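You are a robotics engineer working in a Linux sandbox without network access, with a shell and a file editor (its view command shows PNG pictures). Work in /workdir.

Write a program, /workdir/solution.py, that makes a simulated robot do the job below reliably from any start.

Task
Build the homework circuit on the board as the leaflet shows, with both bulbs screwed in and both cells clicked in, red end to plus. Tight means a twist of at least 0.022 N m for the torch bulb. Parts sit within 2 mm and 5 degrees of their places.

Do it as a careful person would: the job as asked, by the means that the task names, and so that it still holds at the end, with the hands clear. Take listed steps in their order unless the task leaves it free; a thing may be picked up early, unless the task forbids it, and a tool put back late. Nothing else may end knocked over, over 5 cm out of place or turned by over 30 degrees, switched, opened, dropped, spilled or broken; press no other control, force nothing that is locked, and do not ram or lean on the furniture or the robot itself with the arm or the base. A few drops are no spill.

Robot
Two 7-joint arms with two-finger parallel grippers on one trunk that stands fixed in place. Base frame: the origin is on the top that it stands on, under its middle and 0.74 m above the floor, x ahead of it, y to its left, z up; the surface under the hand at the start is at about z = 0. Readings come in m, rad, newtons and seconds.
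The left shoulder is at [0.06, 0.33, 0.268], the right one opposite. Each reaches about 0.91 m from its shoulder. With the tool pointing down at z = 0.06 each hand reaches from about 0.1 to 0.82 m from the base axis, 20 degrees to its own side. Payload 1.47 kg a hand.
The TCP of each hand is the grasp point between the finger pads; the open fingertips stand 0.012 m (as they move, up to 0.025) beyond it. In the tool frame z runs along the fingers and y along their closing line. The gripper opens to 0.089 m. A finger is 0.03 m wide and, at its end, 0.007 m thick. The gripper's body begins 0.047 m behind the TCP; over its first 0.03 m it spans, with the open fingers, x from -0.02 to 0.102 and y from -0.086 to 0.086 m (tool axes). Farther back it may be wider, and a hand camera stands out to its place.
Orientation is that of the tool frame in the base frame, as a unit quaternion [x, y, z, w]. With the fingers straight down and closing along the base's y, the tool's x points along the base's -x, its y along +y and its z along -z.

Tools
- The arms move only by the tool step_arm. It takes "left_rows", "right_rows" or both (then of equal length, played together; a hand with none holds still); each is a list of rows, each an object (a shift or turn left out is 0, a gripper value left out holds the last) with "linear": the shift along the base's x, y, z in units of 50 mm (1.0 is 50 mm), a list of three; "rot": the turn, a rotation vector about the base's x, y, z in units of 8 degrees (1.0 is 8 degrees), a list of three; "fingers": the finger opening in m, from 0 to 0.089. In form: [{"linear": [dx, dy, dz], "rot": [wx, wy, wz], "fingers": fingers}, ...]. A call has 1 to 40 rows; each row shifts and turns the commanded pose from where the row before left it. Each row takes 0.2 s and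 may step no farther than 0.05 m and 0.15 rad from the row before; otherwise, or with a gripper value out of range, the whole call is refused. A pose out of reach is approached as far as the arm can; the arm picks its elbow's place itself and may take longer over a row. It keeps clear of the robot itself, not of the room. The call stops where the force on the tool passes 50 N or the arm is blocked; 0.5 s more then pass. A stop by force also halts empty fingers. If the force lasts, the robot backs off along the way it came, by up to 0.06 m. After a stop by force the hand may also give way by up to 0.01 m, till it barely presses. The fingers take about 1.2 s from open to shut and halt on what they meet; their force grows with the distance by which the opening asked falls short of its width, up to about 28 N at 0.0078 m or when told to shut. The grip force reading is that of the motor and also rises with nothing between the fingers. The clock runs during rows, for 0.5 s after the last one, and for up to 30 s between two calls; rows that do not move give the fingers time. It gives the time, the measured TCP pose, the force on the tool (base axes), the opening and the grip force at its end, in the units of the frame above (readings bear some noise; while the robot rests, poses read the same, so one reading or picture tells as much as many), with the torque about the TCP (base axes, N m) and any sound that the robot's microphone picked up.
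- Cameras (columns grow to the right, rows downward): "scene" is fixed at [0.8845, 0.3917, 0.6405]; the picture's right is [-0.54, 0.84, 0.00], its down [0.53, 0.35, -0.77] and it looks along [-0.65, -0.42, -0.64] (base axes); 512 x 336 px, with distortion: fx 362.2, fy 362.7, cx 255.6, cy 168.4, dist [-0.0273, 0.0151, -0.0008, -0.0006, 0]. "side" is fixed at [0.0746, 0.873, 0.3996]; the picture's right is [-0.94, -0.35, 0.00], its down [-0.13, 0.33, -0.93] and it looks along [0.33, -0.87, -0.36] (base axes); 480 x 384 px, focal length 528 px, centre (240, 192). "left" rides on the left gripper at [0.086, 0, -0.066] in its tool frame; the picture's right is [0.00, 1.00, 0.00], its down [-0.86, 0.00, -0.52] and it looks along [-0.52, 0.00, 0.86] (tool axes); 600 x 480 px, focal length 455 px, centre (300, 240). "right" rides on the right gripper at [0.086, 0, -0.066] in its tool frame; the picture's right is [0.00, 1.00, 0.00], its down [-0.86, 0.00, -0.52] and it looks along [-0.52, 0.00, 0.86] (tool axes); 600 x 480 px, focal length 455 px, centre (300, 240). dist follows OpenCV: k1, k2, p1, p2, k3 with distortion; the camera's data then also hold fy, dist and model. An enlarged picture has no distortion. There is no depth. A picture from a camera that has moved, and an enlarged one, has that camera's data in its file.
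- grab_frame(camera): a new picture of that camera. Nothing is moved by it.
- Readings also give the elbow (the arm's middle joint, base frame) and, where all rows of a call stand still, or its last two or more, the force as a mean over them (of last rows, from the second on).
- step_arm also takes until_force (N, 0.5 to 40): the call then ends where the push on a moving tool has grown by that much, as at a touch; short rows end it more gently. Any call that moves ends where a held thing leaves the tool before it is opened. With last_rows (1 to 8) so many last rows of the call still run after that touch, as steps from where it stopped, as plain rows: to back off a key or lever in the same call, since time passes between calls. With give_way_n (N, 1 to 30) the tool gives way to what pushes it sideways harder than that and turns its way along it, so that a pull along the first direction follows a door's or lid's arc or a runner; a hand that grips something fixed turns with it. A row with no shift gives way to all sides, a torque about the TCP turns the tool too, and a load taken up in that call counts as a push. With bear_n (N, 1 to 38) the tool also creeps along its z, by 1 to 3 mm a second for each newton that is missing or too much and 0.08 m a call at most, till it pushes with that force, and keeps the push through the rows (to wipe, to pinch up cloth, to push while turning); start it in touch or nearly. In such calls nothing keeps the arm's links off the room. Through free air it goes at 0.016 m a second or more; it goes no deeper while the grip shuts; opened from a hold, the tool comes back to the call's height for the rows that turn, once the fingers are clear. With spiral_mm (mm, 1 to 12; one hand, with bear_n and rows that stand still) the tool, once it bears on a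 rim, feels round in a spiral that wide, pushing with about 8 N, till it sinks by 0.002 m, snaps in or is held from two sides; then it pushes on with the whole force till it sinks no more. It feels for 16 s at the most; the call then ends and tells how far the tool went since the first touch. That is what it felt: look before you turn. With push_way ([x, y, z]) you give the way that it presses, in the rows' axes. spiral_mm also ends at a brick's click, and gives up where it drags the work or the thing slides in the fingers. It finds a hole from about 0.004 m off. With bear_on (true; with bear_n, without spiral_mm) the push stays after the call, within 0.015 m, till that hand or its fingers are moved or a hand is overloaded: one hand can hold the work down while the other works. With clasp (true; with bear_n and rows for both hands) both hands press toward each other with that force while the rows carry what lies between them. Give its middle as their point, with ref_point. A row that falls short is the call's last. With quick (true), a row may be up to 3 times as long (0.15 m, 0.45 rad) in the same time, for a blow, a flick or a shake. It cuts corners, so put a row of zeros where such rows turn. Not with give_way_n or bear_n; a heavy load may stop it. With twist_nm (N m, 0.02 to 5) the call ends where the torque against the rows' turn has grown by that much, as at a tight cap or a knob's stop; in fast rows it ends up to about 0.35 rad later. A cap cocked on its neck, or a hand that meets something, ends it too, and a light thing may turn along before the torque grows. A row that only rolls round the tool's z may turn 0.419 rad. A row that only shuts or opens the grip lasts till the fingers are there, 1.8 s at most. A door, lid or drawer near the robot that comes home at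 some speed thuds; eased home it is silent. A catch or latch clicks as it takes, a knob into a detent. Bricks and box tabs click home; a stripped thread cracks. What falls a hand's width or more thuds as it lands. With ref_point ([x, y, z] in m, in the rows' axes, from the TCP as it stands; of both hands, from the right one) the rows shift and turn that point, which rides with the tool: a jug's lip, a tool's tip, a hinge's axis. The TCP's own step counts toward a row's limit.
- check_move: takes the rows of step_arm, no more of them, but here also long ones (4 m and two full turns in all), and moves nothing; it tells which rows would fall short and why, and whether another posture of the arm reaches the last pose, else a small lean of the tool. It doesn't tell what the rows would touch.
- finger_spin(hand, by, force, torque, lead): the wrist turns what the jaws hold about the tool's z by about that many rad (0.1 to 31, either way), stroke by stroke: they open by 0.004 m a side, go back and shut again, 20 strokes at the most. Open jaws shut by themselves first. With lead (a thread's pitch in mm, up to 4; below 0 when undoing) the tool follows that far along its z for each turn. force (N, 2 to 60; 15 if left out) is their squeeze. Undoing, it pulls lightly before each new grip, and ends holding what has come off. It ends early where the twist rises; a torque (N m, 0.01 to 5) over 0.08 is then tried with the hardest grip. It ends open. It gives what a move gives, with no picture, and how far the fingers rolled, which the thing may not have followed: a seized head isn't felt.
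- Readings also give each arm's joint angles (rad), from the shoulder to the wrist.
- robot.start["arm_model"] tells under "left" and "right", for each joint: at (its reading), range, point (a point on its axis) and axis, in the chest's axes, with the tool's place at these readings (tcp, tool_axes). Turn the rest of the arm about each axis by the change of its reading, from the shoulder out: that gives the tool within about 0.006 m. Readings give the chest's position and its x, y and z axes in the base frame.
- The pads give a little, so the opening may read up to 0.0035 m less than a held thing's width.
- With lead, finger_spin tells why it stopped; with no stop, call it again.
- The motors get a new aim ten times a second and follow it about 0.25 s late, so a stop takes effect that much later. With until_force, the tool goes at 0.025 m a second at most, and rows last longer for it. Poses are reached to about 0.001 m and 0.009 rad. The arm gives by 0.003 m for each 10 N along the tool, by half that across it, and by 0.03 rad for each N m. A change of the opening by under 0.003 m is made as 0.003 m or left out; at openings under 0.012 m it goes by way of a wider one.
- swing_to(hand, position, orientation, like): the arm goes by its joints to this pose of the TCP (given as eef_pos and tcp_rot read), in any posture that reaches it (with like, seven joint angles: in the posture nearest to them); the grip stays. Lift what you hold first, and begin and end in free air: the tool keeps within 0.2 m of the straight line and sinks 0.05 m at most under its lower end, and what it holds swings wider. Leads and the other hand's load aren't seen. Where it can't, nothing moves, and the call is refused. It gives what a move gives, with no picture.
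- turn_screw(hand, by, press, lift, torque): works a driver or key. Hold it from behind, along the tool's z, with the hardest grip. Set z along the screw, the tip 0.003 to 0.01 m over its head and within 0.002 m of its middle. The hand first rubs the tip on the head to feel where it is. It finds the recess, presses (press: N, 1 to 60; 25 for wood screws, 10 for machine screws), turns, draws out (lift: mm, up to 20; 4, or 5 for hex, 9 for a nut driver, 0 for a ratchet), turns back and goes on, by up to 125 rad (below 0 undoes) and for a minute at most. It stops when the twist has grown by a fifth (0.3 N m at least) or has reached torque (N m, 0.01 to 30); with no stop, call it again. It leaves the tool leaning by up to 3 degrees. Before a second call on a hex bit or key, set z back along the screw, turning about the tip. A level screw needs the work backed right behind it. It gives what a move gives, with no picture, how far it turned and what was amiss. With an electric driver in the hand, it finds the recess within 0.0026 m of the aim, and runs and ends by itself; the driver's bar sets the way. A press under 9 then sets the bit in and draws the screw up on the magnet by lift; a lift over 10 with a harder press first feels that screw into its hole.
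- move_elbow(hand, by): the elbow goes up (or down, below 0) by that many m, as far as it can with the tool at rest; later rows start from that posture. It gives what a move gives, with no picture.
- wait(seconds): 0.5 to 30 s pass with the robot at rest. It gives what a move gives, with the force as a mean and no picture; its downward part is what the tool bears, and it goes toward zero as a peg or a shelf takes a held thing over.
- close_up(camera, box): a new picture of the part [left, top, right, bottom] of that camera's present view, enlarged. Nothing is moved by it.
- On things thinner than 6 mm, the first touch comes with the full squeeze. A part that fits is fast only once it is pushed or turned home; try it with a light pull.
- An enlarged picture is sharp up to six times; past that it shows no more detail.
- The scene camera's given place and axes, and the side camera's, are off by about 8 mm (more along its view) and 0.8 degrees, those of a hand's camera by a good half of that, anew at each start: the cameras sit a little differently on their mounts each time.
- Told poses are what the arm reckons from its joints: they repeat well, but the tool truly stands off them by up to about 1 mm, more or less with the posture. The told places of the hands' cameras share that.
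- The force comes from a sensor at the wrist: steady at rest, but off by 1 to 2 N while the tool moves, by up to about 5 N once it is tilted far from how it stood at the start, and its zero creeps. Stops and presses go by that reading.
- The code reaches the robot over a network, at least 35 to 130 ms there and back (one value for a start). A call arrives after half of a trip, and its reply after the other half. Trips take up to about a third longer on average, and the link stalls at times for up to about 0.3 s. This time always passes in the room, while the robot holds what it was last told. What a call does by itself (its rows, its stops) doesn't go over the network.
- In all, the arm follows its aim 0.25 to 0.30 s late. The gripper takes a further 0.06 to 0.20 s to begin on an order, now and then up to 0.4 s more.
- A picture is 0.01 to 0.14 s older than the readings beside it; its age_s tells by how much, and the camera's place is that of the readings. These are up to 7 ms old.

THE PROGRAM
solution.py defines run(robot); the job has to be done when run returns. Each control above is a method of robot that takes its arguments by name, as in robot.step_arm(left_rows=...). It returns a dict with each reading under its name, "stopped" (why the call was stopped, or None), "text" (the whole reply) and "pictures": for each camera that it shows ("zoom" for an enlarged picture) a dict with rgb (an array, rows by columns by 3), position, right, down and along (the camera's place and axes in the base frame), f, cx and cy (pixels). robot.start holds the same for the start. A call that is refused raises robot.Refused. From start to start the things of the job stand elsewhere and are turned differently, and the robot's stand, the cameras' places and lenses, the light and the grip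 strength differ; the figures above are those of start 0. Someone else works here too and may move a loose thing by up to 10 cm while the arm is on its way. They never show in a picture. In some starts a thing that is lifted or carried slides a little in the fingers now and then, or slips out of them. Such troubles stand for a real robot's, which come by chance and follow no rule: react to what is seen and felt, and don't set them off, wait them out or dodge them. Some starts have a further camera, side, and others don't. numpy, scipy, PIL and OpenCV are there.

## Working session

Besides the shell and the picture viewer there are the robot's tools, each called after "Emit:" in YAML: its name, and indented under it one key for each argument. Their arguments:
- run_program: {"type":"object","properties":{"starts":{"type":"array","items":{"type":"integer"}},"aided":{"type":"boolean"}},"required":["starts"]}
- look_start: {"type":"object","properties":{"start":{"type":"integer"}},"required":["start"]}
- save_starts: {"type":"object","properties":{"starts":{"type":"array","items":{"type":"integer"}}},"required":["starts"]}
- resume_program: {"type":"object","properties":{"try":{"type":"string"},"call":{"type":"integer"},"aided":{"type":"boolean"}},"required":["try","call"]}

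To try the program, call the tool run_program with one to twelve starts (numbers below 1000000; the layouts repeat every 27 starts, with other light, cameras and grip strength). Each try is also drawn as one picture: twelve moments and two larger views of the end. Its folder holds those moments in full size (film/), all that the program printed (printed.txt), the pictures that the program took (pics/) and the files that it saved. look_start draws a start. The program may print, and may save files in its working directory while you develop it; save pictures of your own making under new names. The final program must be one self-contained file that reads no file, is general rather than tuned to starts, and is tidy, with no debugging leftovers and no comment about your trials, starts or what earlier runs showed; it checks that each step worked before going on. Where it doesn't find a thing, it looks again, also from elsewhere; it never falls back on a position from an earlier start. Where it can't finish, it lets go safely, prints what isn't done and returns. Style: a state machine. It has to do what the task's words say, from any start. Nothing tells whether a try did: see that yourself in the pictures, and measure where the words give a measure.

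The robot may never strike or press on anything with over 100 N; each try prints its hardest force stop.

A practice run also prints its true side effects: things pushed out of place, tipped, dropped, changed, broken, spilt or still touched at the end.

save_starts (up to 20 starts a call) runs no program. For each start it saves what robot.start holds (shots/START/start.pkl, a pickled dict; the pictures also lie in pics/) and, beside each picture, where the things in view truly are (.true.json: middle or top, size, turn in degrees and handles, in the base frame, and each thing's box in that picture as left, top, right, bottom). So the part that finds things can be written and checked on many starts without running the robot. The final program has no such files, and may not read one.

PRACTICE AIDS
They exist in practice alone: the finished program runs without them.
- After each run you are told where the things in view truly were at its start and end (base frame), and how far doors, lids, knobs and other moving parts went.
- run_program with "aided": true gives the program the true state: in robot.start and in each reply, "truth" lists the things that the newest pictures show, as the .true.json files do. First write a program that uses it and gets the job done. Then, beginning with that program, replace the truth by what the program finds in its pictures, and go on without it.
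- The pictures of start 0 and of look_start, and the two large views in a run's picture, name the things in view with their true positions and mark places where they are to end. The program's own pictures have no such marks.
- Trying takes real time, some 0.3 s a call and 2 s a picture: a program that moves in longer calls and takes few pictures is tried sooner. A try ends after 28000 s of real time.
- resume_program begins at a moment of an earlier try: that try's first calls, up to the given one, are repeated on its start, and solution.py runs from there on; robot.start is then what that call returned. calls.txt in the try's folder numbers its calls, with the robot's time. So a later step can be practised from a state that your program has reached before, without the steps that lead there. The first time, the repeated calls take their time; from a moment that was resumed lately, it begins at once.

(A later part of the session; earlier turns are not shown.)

```bash
cd /workdir && cat src/a_frames.py src/b_things.py src/c_kinematics.py
```

```text
"""Builds the homework circuit: blocks onto their pins, cells into their cradles, bulbs into their sockets.

The hand cameras survey the table and are calibrated on the board. A state machine then takes the parts in the
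leaflet's order. Each part is looked at before it is gripped, measured in the fingers, pushed home under force
control and checked. Lengths are in m, angles in rad, and a pose is a 4 x 4 matrix in the base frame.
"""
import itertools
from collections import Counter
from contextlib import contextmanager
from dataclasses import dataclass, field

import cv2
import numpy as np
from scipy import ndimage
from scipy.sparse.csgraph import dijkstra
from scipy.spatial.transform import Rotation

# ---------------------------------------------------------------------------------------------------------------------
# Frames
# ---------------------------------------------------------------------------------------------------------------------

DEG = np.pi / 180


def frame(position=(0, 0, 0), rotation=np.eye(3)):
    pose = np.eye(4)
    pose[:3, :3] = rotation
    pose[:3, 3] = position
    return pose


def shift(x=0.0, y=0.0, z=0.0):
    return frame((x, y, z))


def turn(x=0.0, y=0.0, z=0.0):
    """The turn with this rotation vector."""
    return frame(rotation=cv2.Rodrigues(np.array([x, y, z], float))[0])


def nudge(six):
    """The pose made of a shift and a rotation vector."""
    return shift(*six[:3]) @ turn(*six[3:])


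def inverse(pose):
    return np.linalg.inv(pose)


def apply(pose, points):
    return np.asarray(points) @ np.swapaxes(pose[..., :3, :3], -1, -2) + pose[..., None, :3, 3]


def rotation_vector(pose):
    return Rotation.from_matrix(pose[:3, :3]).as_rotvec()


def heading(pose):
    return np.arctan2(pose[1, 0], pose[0, 0])


def close_to(a, b, distance, angle):
    return np.linalg.norm(a[:3, 3] - b[:3, 3]) < distance and np.linalg.norm(rotation_vector(inverse(a) @ b)) < angle


def unit(vectors):
    return vectors / np.maximum(np.linalg.norm(vectors, axis=-1, keepdims=True), 1e-12)


def beside(target, bearing, distance, height):
    return target + (distance * np.cos(bearing), distance * np.sin(bearing), height)


@dataclass
class Box:
    pose: np.ndarray
    half: np.ndarray

    @classmethod
    def between(cls, low, high):
        low, high = np.array(low), np.array(high)
        return cls(frame((low + high) / 2), abs(high - low) / 2)

    def moved(self, pose):
        return Box(pose @ self.pose, self.half)

    def corners(self):
        return apply(self.pose, np.array(list(itertools.product((-1, 1), repeat=3))) * self.half)

    def distance(self, points):
        beyond = abs((points - self.pose[:3, 3]) @ self.pose[:3, :3]) - self.half
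        return np.linalg.norm(np.maximum(beyond, 0), axis=-1) + np.minimum(beyond.max(-1), 0)

    def hides(self, points, eye):
        """Which of the points the box hides from the eye."""
        start = (points - self.pose[:3, 3]) @ self.pose[:3, :3]
        way = unit((eye - points) @ self.pose[:3, :3]) + 1e-12
        a, b = (-self.half - start) / way, (self.half - start) / way
        return np.maximum(a, b).min(-1) > np.maximum(np.minimum(a, b).max(-1), 0) + 2e-4


# ---------------------------------------------------------------------------------------------------------------------
# The board and the parts
# ---------------------------------------------------------------------------------------------------------------------
# The board's frame lies in the middle of its top, with x toward the cradles. A part's frame lies in the middle of its
# body or its glass, with x along it: toward a cell's red end and toward a bulb's thread.

BOARD_TOP = 0.012
BOARD_HALF = np.array([0.1, 0.135])
PITCH = 0.07
STRIP_WIDTH = 0.006
STRIP_LENGTH = 0.021
PIN_SIZE = (0.002, 0.01)
CRADLES = ((0.07, 0.0), (0.07, 0.07))
CRADLE_BOXES = [Box.between((x - 0.0095, y - 0.0295, 0), (x + 0.0095, y + 0.0295, 0.0155)) for x, y in CRADLES]
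CRADLE_WALLS = [Box.between((x - 0.0085, y + end * 0.026, 0), (x + 0.0085, y + end * 0.0295, 0.016))
                for x, y in CRADLES for end in (-1, 1)]
BLOCK_HALF = np.array([0.025, 0.009, 0.008])
CELL_RADIUS = 0.007
GLASS_RADIUS = 0.0075
BULB_FOOT = 0.0203
SOCKET_RIM = 0.018
RACK_FLOOR = 0.005


def board_strips():
    """The node and the direction of each brass strip."""
    nodes = [np.array([i, j, 0]) * PITCH for i in (-1, 0, 1) for j in (-1.5, -0.5, 0.5, 1.5)]
    for node, other in itertools.permutations(nodes, 2):
        middle = (node + other)[:2] / 2
        if np.linalg.norm(other - node) < 1.1 * PITCH and not any(np.allclose(middle, place) for place in CRADLES):
            yield node, unit(other - node)


STRIPS = list(board_strips())
PINS = np.array([(node + 0.018 * way)[:2] for node, way in STRIPS])


@dataclass
class Solid:
    """A convex piece of one colour."""
    colour: str
    points: np.ndarray

    def __post_init__(self):
        self.box = Box.between(self.points.min(0), self.points.max(0))


def rod(colour, axis, profile, centre=(0, 0, 0)):
    """A solid of revolution about a part's axis; the profile lists (place along the axis, radius)."""
    rings = [(along, radius * np.cos(a), radius * np.sin(a))
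             for along, radius in profile for a in np.arange(0, 360, 15) * DEG]
    return Solid(colour, np.roll(rings, axis, axis=1) + centre)


def block(colour, *fittings):
    eyelets = [rod("brass", 2, [(BLOCK_HALF[2], 0.0042)], (x, 0, 0)) for x in (-0.017, 0.017)]
    return [Solid(colour, Box(np.eye(4), BLOCK_HALF).corners()), *fittings, *eyelets]


SOLIDS = {
    "switch": block("red", rod("pale", 2, [(0.008, 0.0075), (0.011, 0.0075)]),
                    rod("pale", 2, [(0.011, 0.005), (0.018, 0.005), (0.019, 0.0045)])),
    "resistor": block("green", rod("pale", 0, [(-0.009, 0.0032), (0.009, 0.0032)], (0, 0, 0.0114))),
    "holder": block("yellow", rod("brass", 2, [(0.008, 0.007), (SOCKET_RIM, 0.007)])),
    "link": block("blue"),
    "cell": [rod("blue", 0, [(-0.025, CELL_RADIUS), (0.0098, CELL_RADIUS)]),
             rod("red", 0, [(0.0098, 0.0072), (0.023, 0.0072)])],
    "bulb": [rod("pale", 0, [(-0.0087, 0.0045), (-0.008, 0.0062), (-0.0068, 0.0072), (-0.005, GLASS_RADIUS),
                             (0.005, GLASS_RADIUS), (0.009, 0.0048)]),
             rod("pale", 0, [(0.009, 0.0045), (0.0194, 0.0045), (BULB_FOOT, 0.0036)])],
}
ROUND = ("cell", "bulb")

# The points of each part that the pads may meet.
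BODIES = {kind: np.concatenate([solid.points for solid in solids]) for kind, solids in SOLIDS.items()}
BODIES["cell"] = rod("blue", 0, [(-0.025, CELL_RADIUS), (0.025, CELL_RADIUS)]).points


def extent(kind):
    """The box round a part, in its own frame."""
    return Box.between(BODIES[kind].min(0), BODIES[kind].max(0))


def covering_balls(kind, pose):
    """Balls (x, y, z, radius) that cover a part at this pose."""
    span = extent(kind)
    radius = span.half[1:].max()
    centres = [(x, 0, 0) for x in np.linspace(-1, 1, 5) * (span.half[0] - 0.7 * radius)]
    return np.insert(apply(pose @ span.pose, centres), 3, radius, axis=1)


def resting(kind, pose):
    """The pose moved up or down till the part touches the table."""
    return shift(z=-apply(pose, BODIES[kind])[:, 2].min()) @ pose


def lyings(kind):
    """How a part may lie on the table: the right way up, on its ends, on its sides, upside down."""
    if kind == "bulb":
        return [shift(z=0.0072) @ turn(y=-3 * DEG)]
    rolls = {"cell": (), "link": (90, -90, 180)}.get(kind, (90, -90))
    turns = [turn(y=pitch * DEG) for pitch in (0, 90, -90)] + [turn(x=roll * DEG) for roll in rolls]
    return [resting(kind, pose) for pose in turns]


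LYINGS = {kind: lyings(kind) for kind in SOLIDS}


@dataclass(eq=False)
class Part:
    kind: str
    pose: np.ndarray

    def boxes(self):
        return [solid.box.moved(self.pose) for solid in SOLIDS[self.kind] if solid.box.half.min() > 1e-4]

    @property
    def lying(self):
        """The way to lie on the table that is nearest to how the part lies."""
        return max(LYINGS[self.kind], key=lambda lying: lying[2, :3] @ self.pose[2, :3])

    @property
    def tipped(self):
        return self.lying is not LYINGS[self.kind][0]

    @property
    def raised(self):
        return (self.pose - self.lying)[2, 3] > 0.65 * RACK_FLOOR

    @property
    def bed(self):
        """The frame of what the part lies on, at the part's middle. A bulb's is level, however the bulb is tilted."""
        bed = turn(z=heading(self.pose)) if self.kind == "bulb" else self.pose @ inverse(self.lying)
        return frame(self.pose[:3, 3], bed[:3, :3])

    def laying(self):
        """The way in which the part gets onto the table if it is laid there as it lies on its bed."""
        return resting(self.kind, inverse(self.bed) @ self.pose)

    def body(self):
        return apply(self.pose, BODIES[self.kind])

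    def flattened(self):
        """The part's pose if it lay flat on the table."""
        return shift(*self.pose[:2, 3]) @ turn(z=heading(self.pose @ inverse(self.lying))) @ self.lying

    def lies_flat(self):
        """Whether the part lies about flat on the table, or seems to lie even lower."""
        span, flat = extent(self.kind), self.flattened()
        pose = shift(z=max((flat - self.pose)[2, 3], 0)) @ self.pose
        return abs(span.moved(flat).corners() - span.moved(pose).corners()).max() < 0.0025


@dataclass(eq=False)
class Slot:
    """A place of the circuit.

    It has the leaflet's step, its part's final pose in the board's frame, and the height above that pose at which the
    part comes to rest before it is clicked or screwed home.
    """
    step: int
    kind: str
    pose: np.ndarray
    entry: float = 0.0
    part: Part = None
    done: bool = False

    def __str__(self):
        return f"the {self.kind} at ({self.pose[0, 3]:.3f}, {self.pose[1, 3]:.3f}) on the board"


def circuit():
    """The places in the order of the leaflet's steps."""
    along_x, along_y = np.eye(4), turn(z=-90 * DEG)
    blocks = [(2, "switch", 0.07, -0.07, along_y), (2, "resistor", -0.035, -0.035, along_x),
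              (2, "holder", 0, 0, along_y), (2, "holder", -0.07, 0, along_y),
              (3, "link", 0.035, 0.105, along_x), (3, "link", 0, 0.07, along_y), (3, "link", -0.035, 0.035, along_x),
              (3, "link", 0, -0.07, along_y), (3, "link", 0.035, -0.105, along_x)]
    return ([Slot(step, kind, shift(x, y, BLOCK_HALF[2]) @ way) for step, kind, x, y, way in blocks]
            + [Slot(4, "cell", shift(x, y, 0.011) @ along_y, 0.0055) for x, y in CRADLES]
            + [Slot(4, "bulb", shift(x, y, 0.016 + BULB_FOOT) @ turn(y=90 * DEG), 0.004)
               for _, kind, x, y, _ in blocks if kind == "holder"])


NEEDED = Counter(slot.kind for slot in circuit())


# ---------------------------------------------------------------------------------------------------------------------
# Kinematics
# ---------------------------------------------------------------------------------------------------------------------

TOOL_DOWN = turn(y=np.pi)
CAMERA_MOUNT = shift(0.0865, 0, -0.0661) @ turn(z=90 * DEG) @ turn(x=-31.14 * DEG)
WIDE_OPEN = 0.089

# Balls (x, y, z from the shoulder, radius) over the right arm's second to sixth link in the zero posture.
# The left arm is its mirror image.
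LINK_BALLS = (
    [(0, 0, 0, 0.055), (0, 0.045, 0, 0.052), (0, 0.085, 0, 0.053), (0, 0.088, 0.06, 0.05), (0, 0.085, 0.125, 0.052),
     (0, 0.04, 0.125, 0.05), (0, 0, 0.125, 0.05), (0, 0, 0.18, 0.048)],
    [(0.008, 0, 0.235, 0.05), (0.052, 0.025, 0.293, 0.05), (0.052, -0.02, 0.293, 0.05)],
    [(0.052, -0.072, 0.293, 0.05), (0.015, -0.072, 0.34, 0.048), (-0.025, -0.07, 0.38, 0.05),
     (-0.025, -0.025, 0.38, 0.048), (-0.025, 0.01, 0.38, 0.046), (-0.025, 0, 0.43, 0.046)],
    [(-0.025, 0, 0.475, 0.045), (-0.025, -0.015, 0.525, 0.045), (-0.025, -0.045, 0.58, 0.042),
     (-0.025, -0.045, 0.636, 0.046)],
    [(-0.025, 0.02, 0.636, 0.047), (-0.065, 0, 0.636, 0.046)])
UPPER_ARM, LOWER_ARM = slice(0, 8), slice(19, None)


def fingertip(gap):
    """How far the fingertips stand beyond the TCP."""
    return np.interp(gap, (0, 0.018, 0.032, 0.05, 0.089), (0.0246, 0.0252, 0.0248, 0.023, 0.0123))


def finger_boxes(gap):
    tip = fingertip(gap)
    steps = ((tip, tip - 0.012, 0.007), (tip - 0.012, tip - 0.04, 0.013), (tip - 0.04, tip - 0.075, 0.022))
    return [Box.between((-0.0155, side * gap / 2, far), (0.0155, side * (gap / 2 + thick), near))
            for side in (-1, 1) for far, near, thick in steps]


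def hand_balls(gap):
    """The hand as balls (x, y, z, radius) in the tool frame."""
    tip = fingertip(gap)
    knuckle = np.array([gap / 2 + 0.009, tip - 0.047])
    crank = np.array([0.04 + 0.36 * gap, -0.04 - 0.3 * gap])
    balls = []
    for side in (-1, 1):
        balls += [(x, side * (gap / 2 + 0.0035), tip - z, 0.0035)
                  for x in (-0.0125, -0.006, 0, 0.006, 0.0125) for z in (0.003, 0.01)]
        balls += [(x, side * (gap / 2 + 0.0065), tip - z, 0.0065)
                  for x in (-0.0095, 0, 0.0095) for z in (0.018, 0.028, 0.038)]
        balls += [(x, side * y, z, 0.012) for x in (-0.007, 0.007) for y, z in np.linspace(knuckle, crank, 4)]
        balls += [(0, side * 0.026, z, radius) for z, radius in ((-0.072, 0.028), (-0.1, 0.031), (-0.13, 0.035))]
    balls += [(0, 0, z, 0.043) for z in (-0.155, -0.185, -0.215, -0.25, -0.28)]
    balls += [(-0.04, 0, -0.09, 0.021), (-0.04, 0, -0.108, 0.021)]
    balls += [(0.095, 0, -0.079, 0.022), (0.072, 0, -0.095, 0.018), (0.048, 0, -0.11, 0.018)]
    return np.array(balls)


def finger_ends(tool, gap):
    """Points in the fingers' last centimetre."""
    balls = hand_balls(gap)
    return apply(tool, balls[balls[:, 3] < 0.005, :3])


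def guard_balls(gap):
    """The coarser balls by which the robot keeps its hand off the arms' bases."""
    pairs = ((gap / 2 - 0.002, 0.0136, 0.019), (0.048 + 0.25 * gap, -0.046, 0.013))
    return np.array([(0, side * y, z, radius) for side in (-1, 1) for y, z, radius in pairs]
                    + [(0.077, 0, -0.0845, 0.032), (0.01, 0, -0.113, 0.068)])


def angle_about(axis, a, b):
    """The turn about the axis that takes direction a toward direction b."""
    return np.arctan2(np.cross(a, b) @ axis, (a * b).sum(-1) - (a @ axis) * (b @ axis))


def two_turns(outer, inner, a, b, sign):
    """The turns about two axes at right angles that take vector a to vector b."""
    along_outer, along_inner = b @ outer, a @ inner
    rest = (a * a).sum(-1) - along_outer ** 2 - along_inner ** 2
    across = sign * np.sqrt(np.where(rest >= 0, rest, np.nan))
    middle = (along_outer[:, None] * outer + along_inner[:, None] * inner
              + across[:, None] * np.cross(outer, inner))
    return angle_about(outer, middle, b), angle_about(inner, a, middle)


def crossing(point_a, axis_a, point_b, axis_b):
    along = np.linalg.lstsq(np.stack([axis_a, -axis_b], 1), point_b - point_a, rcond=None)[0]
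    return point_a + along[0] * axis_a


class Chain:
    """The seven joints of one arm, reckoned from the posture in which they all read zero."""

    def __init__(self, start, hand, drift):
        model = start["arm_model"][hand]
        chest = drift @ frame(start["chest position"], np.array(start["chest axes"]).T)
        self.low, self.high = np.array(model["range"]).T
        self.set_axes(apply(chest, model["point"]), unit(np.array(model["axis"]) @ chest[:3, :3].T))
        back = self.links(-np.array(model["at"]))
        self.tool = back[6] @ chest @ frame(model["tcp"], np.array(model["tool_axes"]).T)
        self.set_axes(apply(back, self.points[:, None])[:, 0], (back[:, :3, :3] @ self.axes[..., None])[..., 0])
        self.shoulder = crossing(self.points[0], self.axes[0], self.points[1], self.axes[1])
        self.wrist = crossing(self.points[4], self.axes[4], self.points[5], self.axes[5])
        self.elbow = self.points[3] + self.axes[3] * ((self.shoulder - self.points[3]) @ self.axes[3])
        self.link_balls = [np.array(balls) * (1, -np.sign(self.shoulder[1]), 1, 1) for balls in LINK_BALLS]

    def set_axes(self, points, axes):
        self.points, self.axes = points, axes
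        self.twists = np.zeros((7, 4, 4))
        self.twists[:, :3, :3] = np.cross(np.eye(3), axes[:, None])
        self.twists[:, :3, 3] = np.cross(points, axes)

    def joint(self, index, angle):
        twist, angle = self.twists[index], np.asarray(angle)[..., None, None]
        return np.eye(4) + np.sin(angle) * twist + (1 - np.cos(angle)) * (twist @ twist)

    def links(self, postures):
        """How each link has moved from the zero posture; the first index is the link."""
        return np.array(list(itertools.accumulate((self.joint(i, postures[..., i]) for i in range(7)), np.matmul)))

    def tool_pose(self, postures):
        return self.links(postures)[6] @ self.tool

    def postures(self, tool):
        """The postures that give this tool pose, in steps of the last joint."""
        rolls = np.arange(-170, 171, 5) * DEG
        roll = np.tile(rolls, 4)
        wrist_sign = np.repeat((1, -1, 1, -1), len(rolls))
        shoulder_sign = np.repeat((1, 1, -1, -1), len(rolls))
        sixth = tool @ inverse(self.tool) @ self.joint(6, -roll)
        span = apply(inverse(sixth), [self.shoulder])[:, 0] - self.wrist
        upper, fore = self.shoulder - self.elbow, self.wrist - self.elbow
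        cosine = (upper @ upper + fore @ fore - (span * span).sum(-1)) / (2 * np.sqrt((upper @ upper) * (fore @ fore)))
        bend = angle_about(self.axes[3], fore, upper) - np.arccos(np.where(abs(cosine) <= 1, cosine, np.nan))
        target = apply(self.joint(3, -bend), [self.shoulder])[:, 0] - self.wrist
        q5, q6 = two_turns(self.axes[4], self.axes[5], span, target, wrist_sign)
        third = (sixth @ self.joint(5, -q6) @ self.joint(4, -q5) @ self.joint(3, -bend))[:, :3, :3]
        q1, q2 = two_turns(self.axes[0], self.axes[1], np.tile(self.axes[2], (len(roll), 1)), third @ self.axes[2],
                           shoulder_sign)
        rest = (self.joint(1, -q2) @ self.joint(0, -q1))[:, :3, :3] @ third
        q3 = angle_about(self.axes[2], self.axes[1], rest @ self.axes[1])
        found = (np.stack([q1, q2, q3, bend, q5, q6, roll], 1) - self.low) % (2 * np.pi) + self.low
        return found[self.allows(found)]

    def allows(self, postures):
        return ((postures > self.low + 0.06) & (postures < self.high - 0.06)).all(-1)

    def along(self, posture, tools):
        """The postures that take the tool through these poses with the least movement, as far as it gets."""
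        found = [posture]
        for tool in tools:
            for _ in range(4):
                links = self.links(posture)
                now = links[6] @ self.tool
                miss = np.append((tool - now)[:3, 3], rotation_vector(tool @ inverse(now)))
                axes = (links[:, :3, :3] @ self.axes[..., None])[..., 0]
                levers = now[:3, 3] - apply(links, self.points[:, None])[:, 0]
                posture = posture + np.linalg.lstsq(np.hstack([np.cross(axes, levers), axes]).T, miss, rcond=None)[0]
            if abs(miss).max() > 0.001 or abs(posture - found[-1]).max() > 0.7 or not self.allows(posture):
                break
            found.append(posture)
        return np.array(found)

    def strain(self, postures):
        """How awkward postures are: twisted, stretched or near a joint's stop."""
        room = np.minimum(postures - self.low, self.high - postures)
        return (0.5 * postures[..., 2] ** 2 + 0.25 * postures[..., 4] ** 2
                + 12 * (np.maximum(0.45 - room, 0) ** 2).sum(-1) + 6 * np.maximum(1.0 - postures[..., 3], 0) ** 2
                + np.maximum(-postures[..., 5], 0))

    def balls(self, postures, in_hand):
        """Centres and radii of balls that cover the moving links and what rides on the tool."""
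        links = self.links(postures)
        centres = [apply(link, balls[:, :3] + self.shoulder) for link, balls in zip(links[1:], self.link_balls)]
        centres.append(apply(links[6] @ self.tool, in_hand[:, :3]))
        return np.concatenate(centres, -2), np.concatenate([*self.link_balls, in_hand])[:, 3]
```

```bash
cd /workdir && cat src/d_views.py src/e_fit.py
```

```text
# ---------------------------------------------------------------------------------------------------------------------
# Pictures and the board in them
# ---------------------------------------------------------------------------------------------------------------------


@dataclass
class Camera:
    """What is learnt about a camera.

    The mount is its told pose on the tool and the offset is how it sits off that pose. The drift is how far its arm
    stands off all told poses, and the gains balance its colours.
    """
    offset: np.ndarray = field(default_factory=np.eye(4).copy)
    gains: np.ndarray = field(default_factory=np.ones(3, np.float32).copy)
    mount: np.ndarray = field(default_factory=CAMERA_MOUNT.copy)
    drift: np.ndarray = field(default_factory=np.eye(4).copy)
    readings: int = 0

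    def note_mount(self, mount):
        self.readings += 1
        self.mount[:3, 3] += (mount - self.mount)[:3, 3] / self.readings


class View:
    def __init__(self, picture, camera, gap=None):
        self.rgb = np.asarray(picture["rgb"], np.uint8)
        self.told = frame(picture["position"], np.array([picture["right"], picture["down"], picture["along"]]).T)
        self.told[:3, :3] = Rotation.from_matrix(self.told[:3, :3]).as_matrix()
        self.lens = np.diag([picture["f"], picture["f"], 1.0])
        self.lens[:2, 2] = picture["cx"] - 0.5, picture["cy"] - 0.5
        self.size = np.array(self.rgb.shape[1::-1])
        self.camera, self.gap = camera, gap

    @property
    def pose(self):
        return self.camera.drift @ self.told @ self.camera.offset

    @property
    def eye(self):
        return self.pose[:3, 3]

    @property
    def tool(self):
        return self.camera.drift @ self.told @ inverse(self.camera.mount)

    def fingers(self):
        return [] if self.gap is None else [box.moved(self.tool) for box in finger_boxes(self.gap)]

    def colours(self):
        return self.rgb * self.camera.gains

    def project(self, points, pose=None):
        pose = self.pose if pose is None else pose
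        rays = (points - pose[:3, 3]) @ pose[:3, :3] @ self.lens.T
        return rays[..., :2] / np.maximum(rays[..., 2:], 1e-4)

    def pixels(self, length, pose):
        """How many pixels a length spans at a thing's distance."""
        return length * self.lens[0, 0] / np.linalg.norm(pose[:3, 3] - self.eye)

    def shows(self, pixels, border=0):
        return ((pixels >= border) & (pixels <= self.size - 1 - border)).all(-1)

    def at(self, pixels):
        """The colours at those of the pixels that lie in the picture."""
        columns, rows = np.round(pixels[self.shows(pixels)]).astype(int).T
        return self.rgb[rows, columns].astype(np.float32)

    def on_level(self, pixels, height):
        """The points at this height that the pixels show."""
        rays = np.insert(np.asarray(pixels, float), 2, 1, axis=-1) @ inverse(self.lens).T @ self.pose[:3, :3].T
        return self.eye + rays * (height - self.eye[2]) / np.minimum(rays[..., 2:], -1e-6)

    def plan(self, image, origin, step, shape, height, blank=0):
        """The image laid onto a level grid whose rows run along x and whose columns run along y."""
        grid = np.array([[0, step, origin[0]], [step, 0, origin[1]], [0, 0, height], [0, 0, 1]])
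        warp = self.lens @ (inverse(self.pose) @ grid)[:3]
        flat = cv2.warpPerspective(image, warp, tuple(shape[::-1]), flags=cv2.INTER_LINEAR | cv2.WARP_INVERSE_MAP,
                                   borderValue=blank)
        flat[np.add.outer(np.arange(shape[0]) * warp[2, 1], np.arange(shape[1]) * warp[2, 0]) < -warp[2, 2]] = blank
        return flat


def silhouettes(view, boxes, margin):
    mask = np.zeros(view.rgb.shape[:2], np.uint8)
    for box in boxes:
        corners = Box(box.pose, box.half + margin).corners()
        if ((corners - view.eye) @ view.pose[:3, 2]).min() > 0.01:
            cv2.fillConvexPoly(mask, cv2.convexHull(np.round(view.project(corners)).astype(np.int32)), 1)
    return mask > 0


def board_template(step, yaw):
    """The board as its blue light shows it, on a grid like that of View.plan."""
    fine = step / 3
    image = np.full((3 * (2 * int(0.175 / step) + 1),) * 2, 0.15, np.float32)

    def paint(box, value):
        corners = box.moved(turn(z=yaw)).corners()[:, 1::-1] / fine + (len(image) - 1) / 2
        cv2.fillConvexPoly(image, cv2.convexHull(np.round(corners).astype(np.int32)), value)

    paint(Box(np.eye(4), np.append(BOARD_HALF, 0)), 1.0)
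    for node, way in STRIPS:
        across = np.cross((0, 0, 1), way) * STRIP_WIDTH / 2
        paint(Box.between(node - across, node + way * STRIP_LENGTH + across), 0.2)
    for box in CRADLE_BOXES:
        paint(box, 0.0)
    return cv2.resize(image, None, fx=1 / 3, fy=1 / 3, interpolation=cv2.INTER_AREA)


def find_board(view, near=None):
    """The board's rough pose in a view and how well it matches, searched everywhere or near a known pose."""
    level = BOARD_TOP if near is None else near[2, 3]
    if near is None:
        step, origin, span, yaws = 0.004, np.array([-0.15, -1.0]), (1.1, 2.0), np.arange(-180, 180, 4) * DEG
    else:
        step, origin, span, yaws = 0.002, near[:2, 3] - 0.24, (0.48, 0.48), heading(near) + np.arange(-6, 7) * DEG
    flat = view.plan(view.rgb[..., 2].astype(np.float32), origin, step, (np.array(span) / step).astype(int), level)

    def detail(image):
        return image - cv2.GaussianBlur(image, None, 0.012 / step)

    flat, best = detail(flat), (None, -1.0)
    flat[::2, ::2] += 0.5
    for yaw in yaws:
        template = detail(board_template(step, yaw))
        _, score, _, corner = cv2.minMaxLoc(cv2.matchTemplate(flat, template, cv2.TM_CCOEFF_NORMED))
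        if score > best[1]:
            x, y = origin + (np.array(corner[::-1]) + len(template) // 2) * step
            best = (shift(x, y, level) @ turn(z=yaw), score)
    return best


# ---------------------------------------------------------------------------------------------------------------------
# Fitting shapes to the edges in pictures
# ---------------------------------------------------------------------------------------------------------------------

EDGE_STEP = 0.5

# How far a hand's camera may sit off its mount, an arm off all its told poses, and the hand off a single one.
MOUNT_SPREAD = [0.0035, 0.0035, 0.007] + [0.4 * DEG] * 3
DRIFT_SPREAD = [0.0015] * 2
HAND_SPREAD = [0.0005] * 3 + [0.15 * DEG] * 3


@dataclass
class Edges:
    """Points of a model, and the lines in a view on which they were found."""
    view: View
    points: np.ndarray
    normals: np.ndarray
    lines: np.ndarray
    sought: int

    def misses(self, pose, camera=None):
        return (self.view.project(apply(pose, self.points), camera) * self.normals).sum(-1) - self.lines


def seek_edges(view, pose, points, tangents, inward, reach, strength, hiders=()):
    """Looks across the model's edges, as far as the reach, for the strongest step in the picture."""
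    places = apply(pose, points)
    pixels = view.project(places)
    along = unit(view.project(apply(pose, points + 1e-4 * tangents)) - pixels)
    normals = along[:, ::-1] * (1, -1)
    normals *= np.where(((view.project(apply(pose, inward)) - pixels) * normals).sum(-1) > 0, -1, 1)[:, None]
    radius = int(max(2.0, view.pixels(reach, pose)) / EDGE_STEP) + 8
    seen = view.shows(pixels, 5)
    for box in [*view.fingers(), *hiders]:
        seen &= ~box.hides(places, view.eye)
    points, pixels, normals = points[seen], pixels[seen], normals[seen]
    if not seen.any():
        return Edges(view, points, normals, np.zeros(0), 0)
    offsets = np.arange(-radius, radius + 1) * EDGE_STEP
    across = (pixels[:, None] + offsets[:, None] * normals[:, None]).astype(np.float32)
    aside = (normals[:, None, ::-1] * (1, -1)).astype(np.float32)
    profile = sum(cv2.remap(view.rgb, across + k * aside, None, cv2.INTER_LINEAR, borderMode=cv2.BORDER_REPLICATE)
                  .astype(np.float32) for k in (-1, 0, 1)) / 3 * view.camera.gains
    steps = strength(profile) * np.exp(-0.7 * (offsets / (radius * EDGE_STEP)) ** 2)
    peak = steps[:, 7:-7].argmax(1) + 7
    before, best, after = (steps[np.arange(len(peak)), peak + k] for k in (-1, 0, 1))
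    found = (best > 1) & (best >= np.maximum(before, after))
    offset = offsets[peak] + EDGE_STEP * 0.5 * (before - after) / np.minimum(before - 2 * best + after, -1e-6)
    return Edges(view, points[found], normals[found], ((pixels * normals).sum(-1) + offset)[found], len(points))


def slope(profile):
    return ndimage.gaussian_filter1d(profile, 1.5, axis=1, order=1) / EDGE_STEP


def solve(misses, start, spread, scale, weight):
    """Robust least squares for unknowns that are expected within the spread about zero."""
    unknowns = np.array(start, float)
    for _ in range(5):
        miss = misses(unknowns)
        if not len(miss):
            break
        slopes = np.stack([(misses(unknowns + step) - miss) / 1e-6 for step in np.eye(len(unknowns)) * 1e-6], 1)
        weights = weight / (1 + (miss / scale) ** 2) ** 2
        firmness = 1 / np.asarray(spread) ** 2
        unknowns -= np.linalg.solve((slopes.T * weights) @ slopes + np.diag(firmness),
                                    (slopes.T * weights) @ miss + firmness * unknowns)
    return unknowns


@dataclass
class Fit:
    pose: np.ndarray
    edges: list

    def hits(self):
        return np.array([(abs(edges.misses(self.pose)) < max(1.5, edges.view.pixels(0.0004, self.pose))).sum()
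                         for edges in self.edges])

    def shares(self):
        return self.hits() / np.maximum([edges.sought for edges in self.edges], 20)

    @property
    def share(self):
        """How much of what should be in sight was found where it should be."""
        return self.hits().sum() / max(sum(edges.sought for edges in self.edges), 20)


def settle(seek, views, pose, spread, reaches):
    """Moves a pose, within the spread along and about its own axes, till the model lies on the views' edges."""
    unknowns, found = np.zeros(6), []
    for reach in reaches:
        found = [seek(view, pose @ nudge(unknowns), reach) for view in views]
        pixels = max(view.pixels(reach, pose) for view in views)

        def misses(trial):
            moved = pose @ nudge(trial)
            return np.concatenate([edges.misses(moved) for edges in found])

        count = sum(len(edges.lines) for edges in found)
        unknowns = solve(misses, unknowns, spread, max(pixels, 1.5), 100 / max(count, 100))
    return Fit(pose @ nudge(unknowns), found)


def strip_edges():
    """Points on the strips' long edges, with the edge's direction and a point inside."""
    return np.array([(node + along * way + side * STRIP_WIDTH / 2 * np.cross((0, 0, 1), way), way, node + along * way)
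                     for node, way in STRIPS for along in np.linspace(0.007, 0.014, 4) for side in (-1, 1)])


STRIP_EDGES = np.swapaxes(strip_edges(), 0, 1)


def fit_board(view, pose, spread, reaches, hiders=()):
    hiders = [*hiders, *(box.moved(pose) for box in CRADLE_BOXES)]

    def brass_to_board(profile):
        return slope(profile[..., 2]) / (0.04 * profile[..., 2].max(1, keepdims=True) + 2)

    def seek(view, pose, reach):
        return seek_edges(view, pose, *STRIP_EDGES, reach, brass_to_board, hiders)

    return settle(seek, [view], pose, spread, reaches)


def sight_board(view, rough):
    """The board's fit in a far view, where it may show well off the rough pose, or None."""
    pose, score = max((find_board(view, shift(z=lift) @ rough) for lift in (-0.014, 0, 0.014)), key=lambda item: item[1])
    fit = fit_board(view, pose, [0.005] * 3 + [0.02] * 3, (0.005, 0.003, 0.002))
    return fit if score > 0.4 and fit.share > 0.7 else None


def calibrate(fits):
    """Finds the board's pose, and each camera's offset, drift and colour balance, from fits of the board."""
    found = [fit.edges[0] for fit in fits]
    cameras = list({id(edges.view.camera): edges.view.camera for edges in found}.values())
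    middle = shift(*np.median([fit.pose[:2, 3] for fit in fits], axis=0), BOARD_TOP) @ turn(z=heading(fits[0].pose))

    def misses(unknowns):
        place, mounts, hands = np.split(unknowns, [3, 3 + 8 * len(cameras)])
        board = middle @ shift(*place[:2]) @ turn(z=place[2])
        for camera, eight in zip(cameras, mounts.reshape(-1, 8)):
            camera.offset, camera.drift = nudge(eight[:6]), shift(*eight[6:])
        tools = [edges.view.tool @ nudge(six) for edges, six in zip(found, hands.reshape(-1, 6))]
        return np.concatenate([edges.misses(board, tool @ edges.view.camera.mount @ edges.view.camera.offset)
                               for edges, tool in zip(found, tools)])

    spread = [0.1] * 3 + (MOUNT_SPREAD + DRIFT_SPREAD) * len(cameras) + HAND_SPREAD * len(found)
    unknowns = np.zeros(len(spread))
    for scale in (50, 1.5):
        unknowns = solve(misses, unknowns, spread, scale, 4)
    misses(unknowns)
    if abs(unknowns / spread).max() > 7:
        raise Trouble("the views of the board disagree")
    board = middle @ shift(*unknowns[:2]) @ turn(z=unknowns[2])
    bare = apply(board, [(x, y, 0) for x in (-0.035, 0.035) for y in (-0.07, 0, 0.07)])
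    for camera in cameras:
        views = [edges.view for edges in found if edges.view.camera is camera]
        tints = np.concatenate([view.at(view.project(bare)) for view in views])
        camera.gains = (1 / np.median(tints / tints[:, 1:2].clip(1), axis=0)).astype(np.float32)
    return board
```

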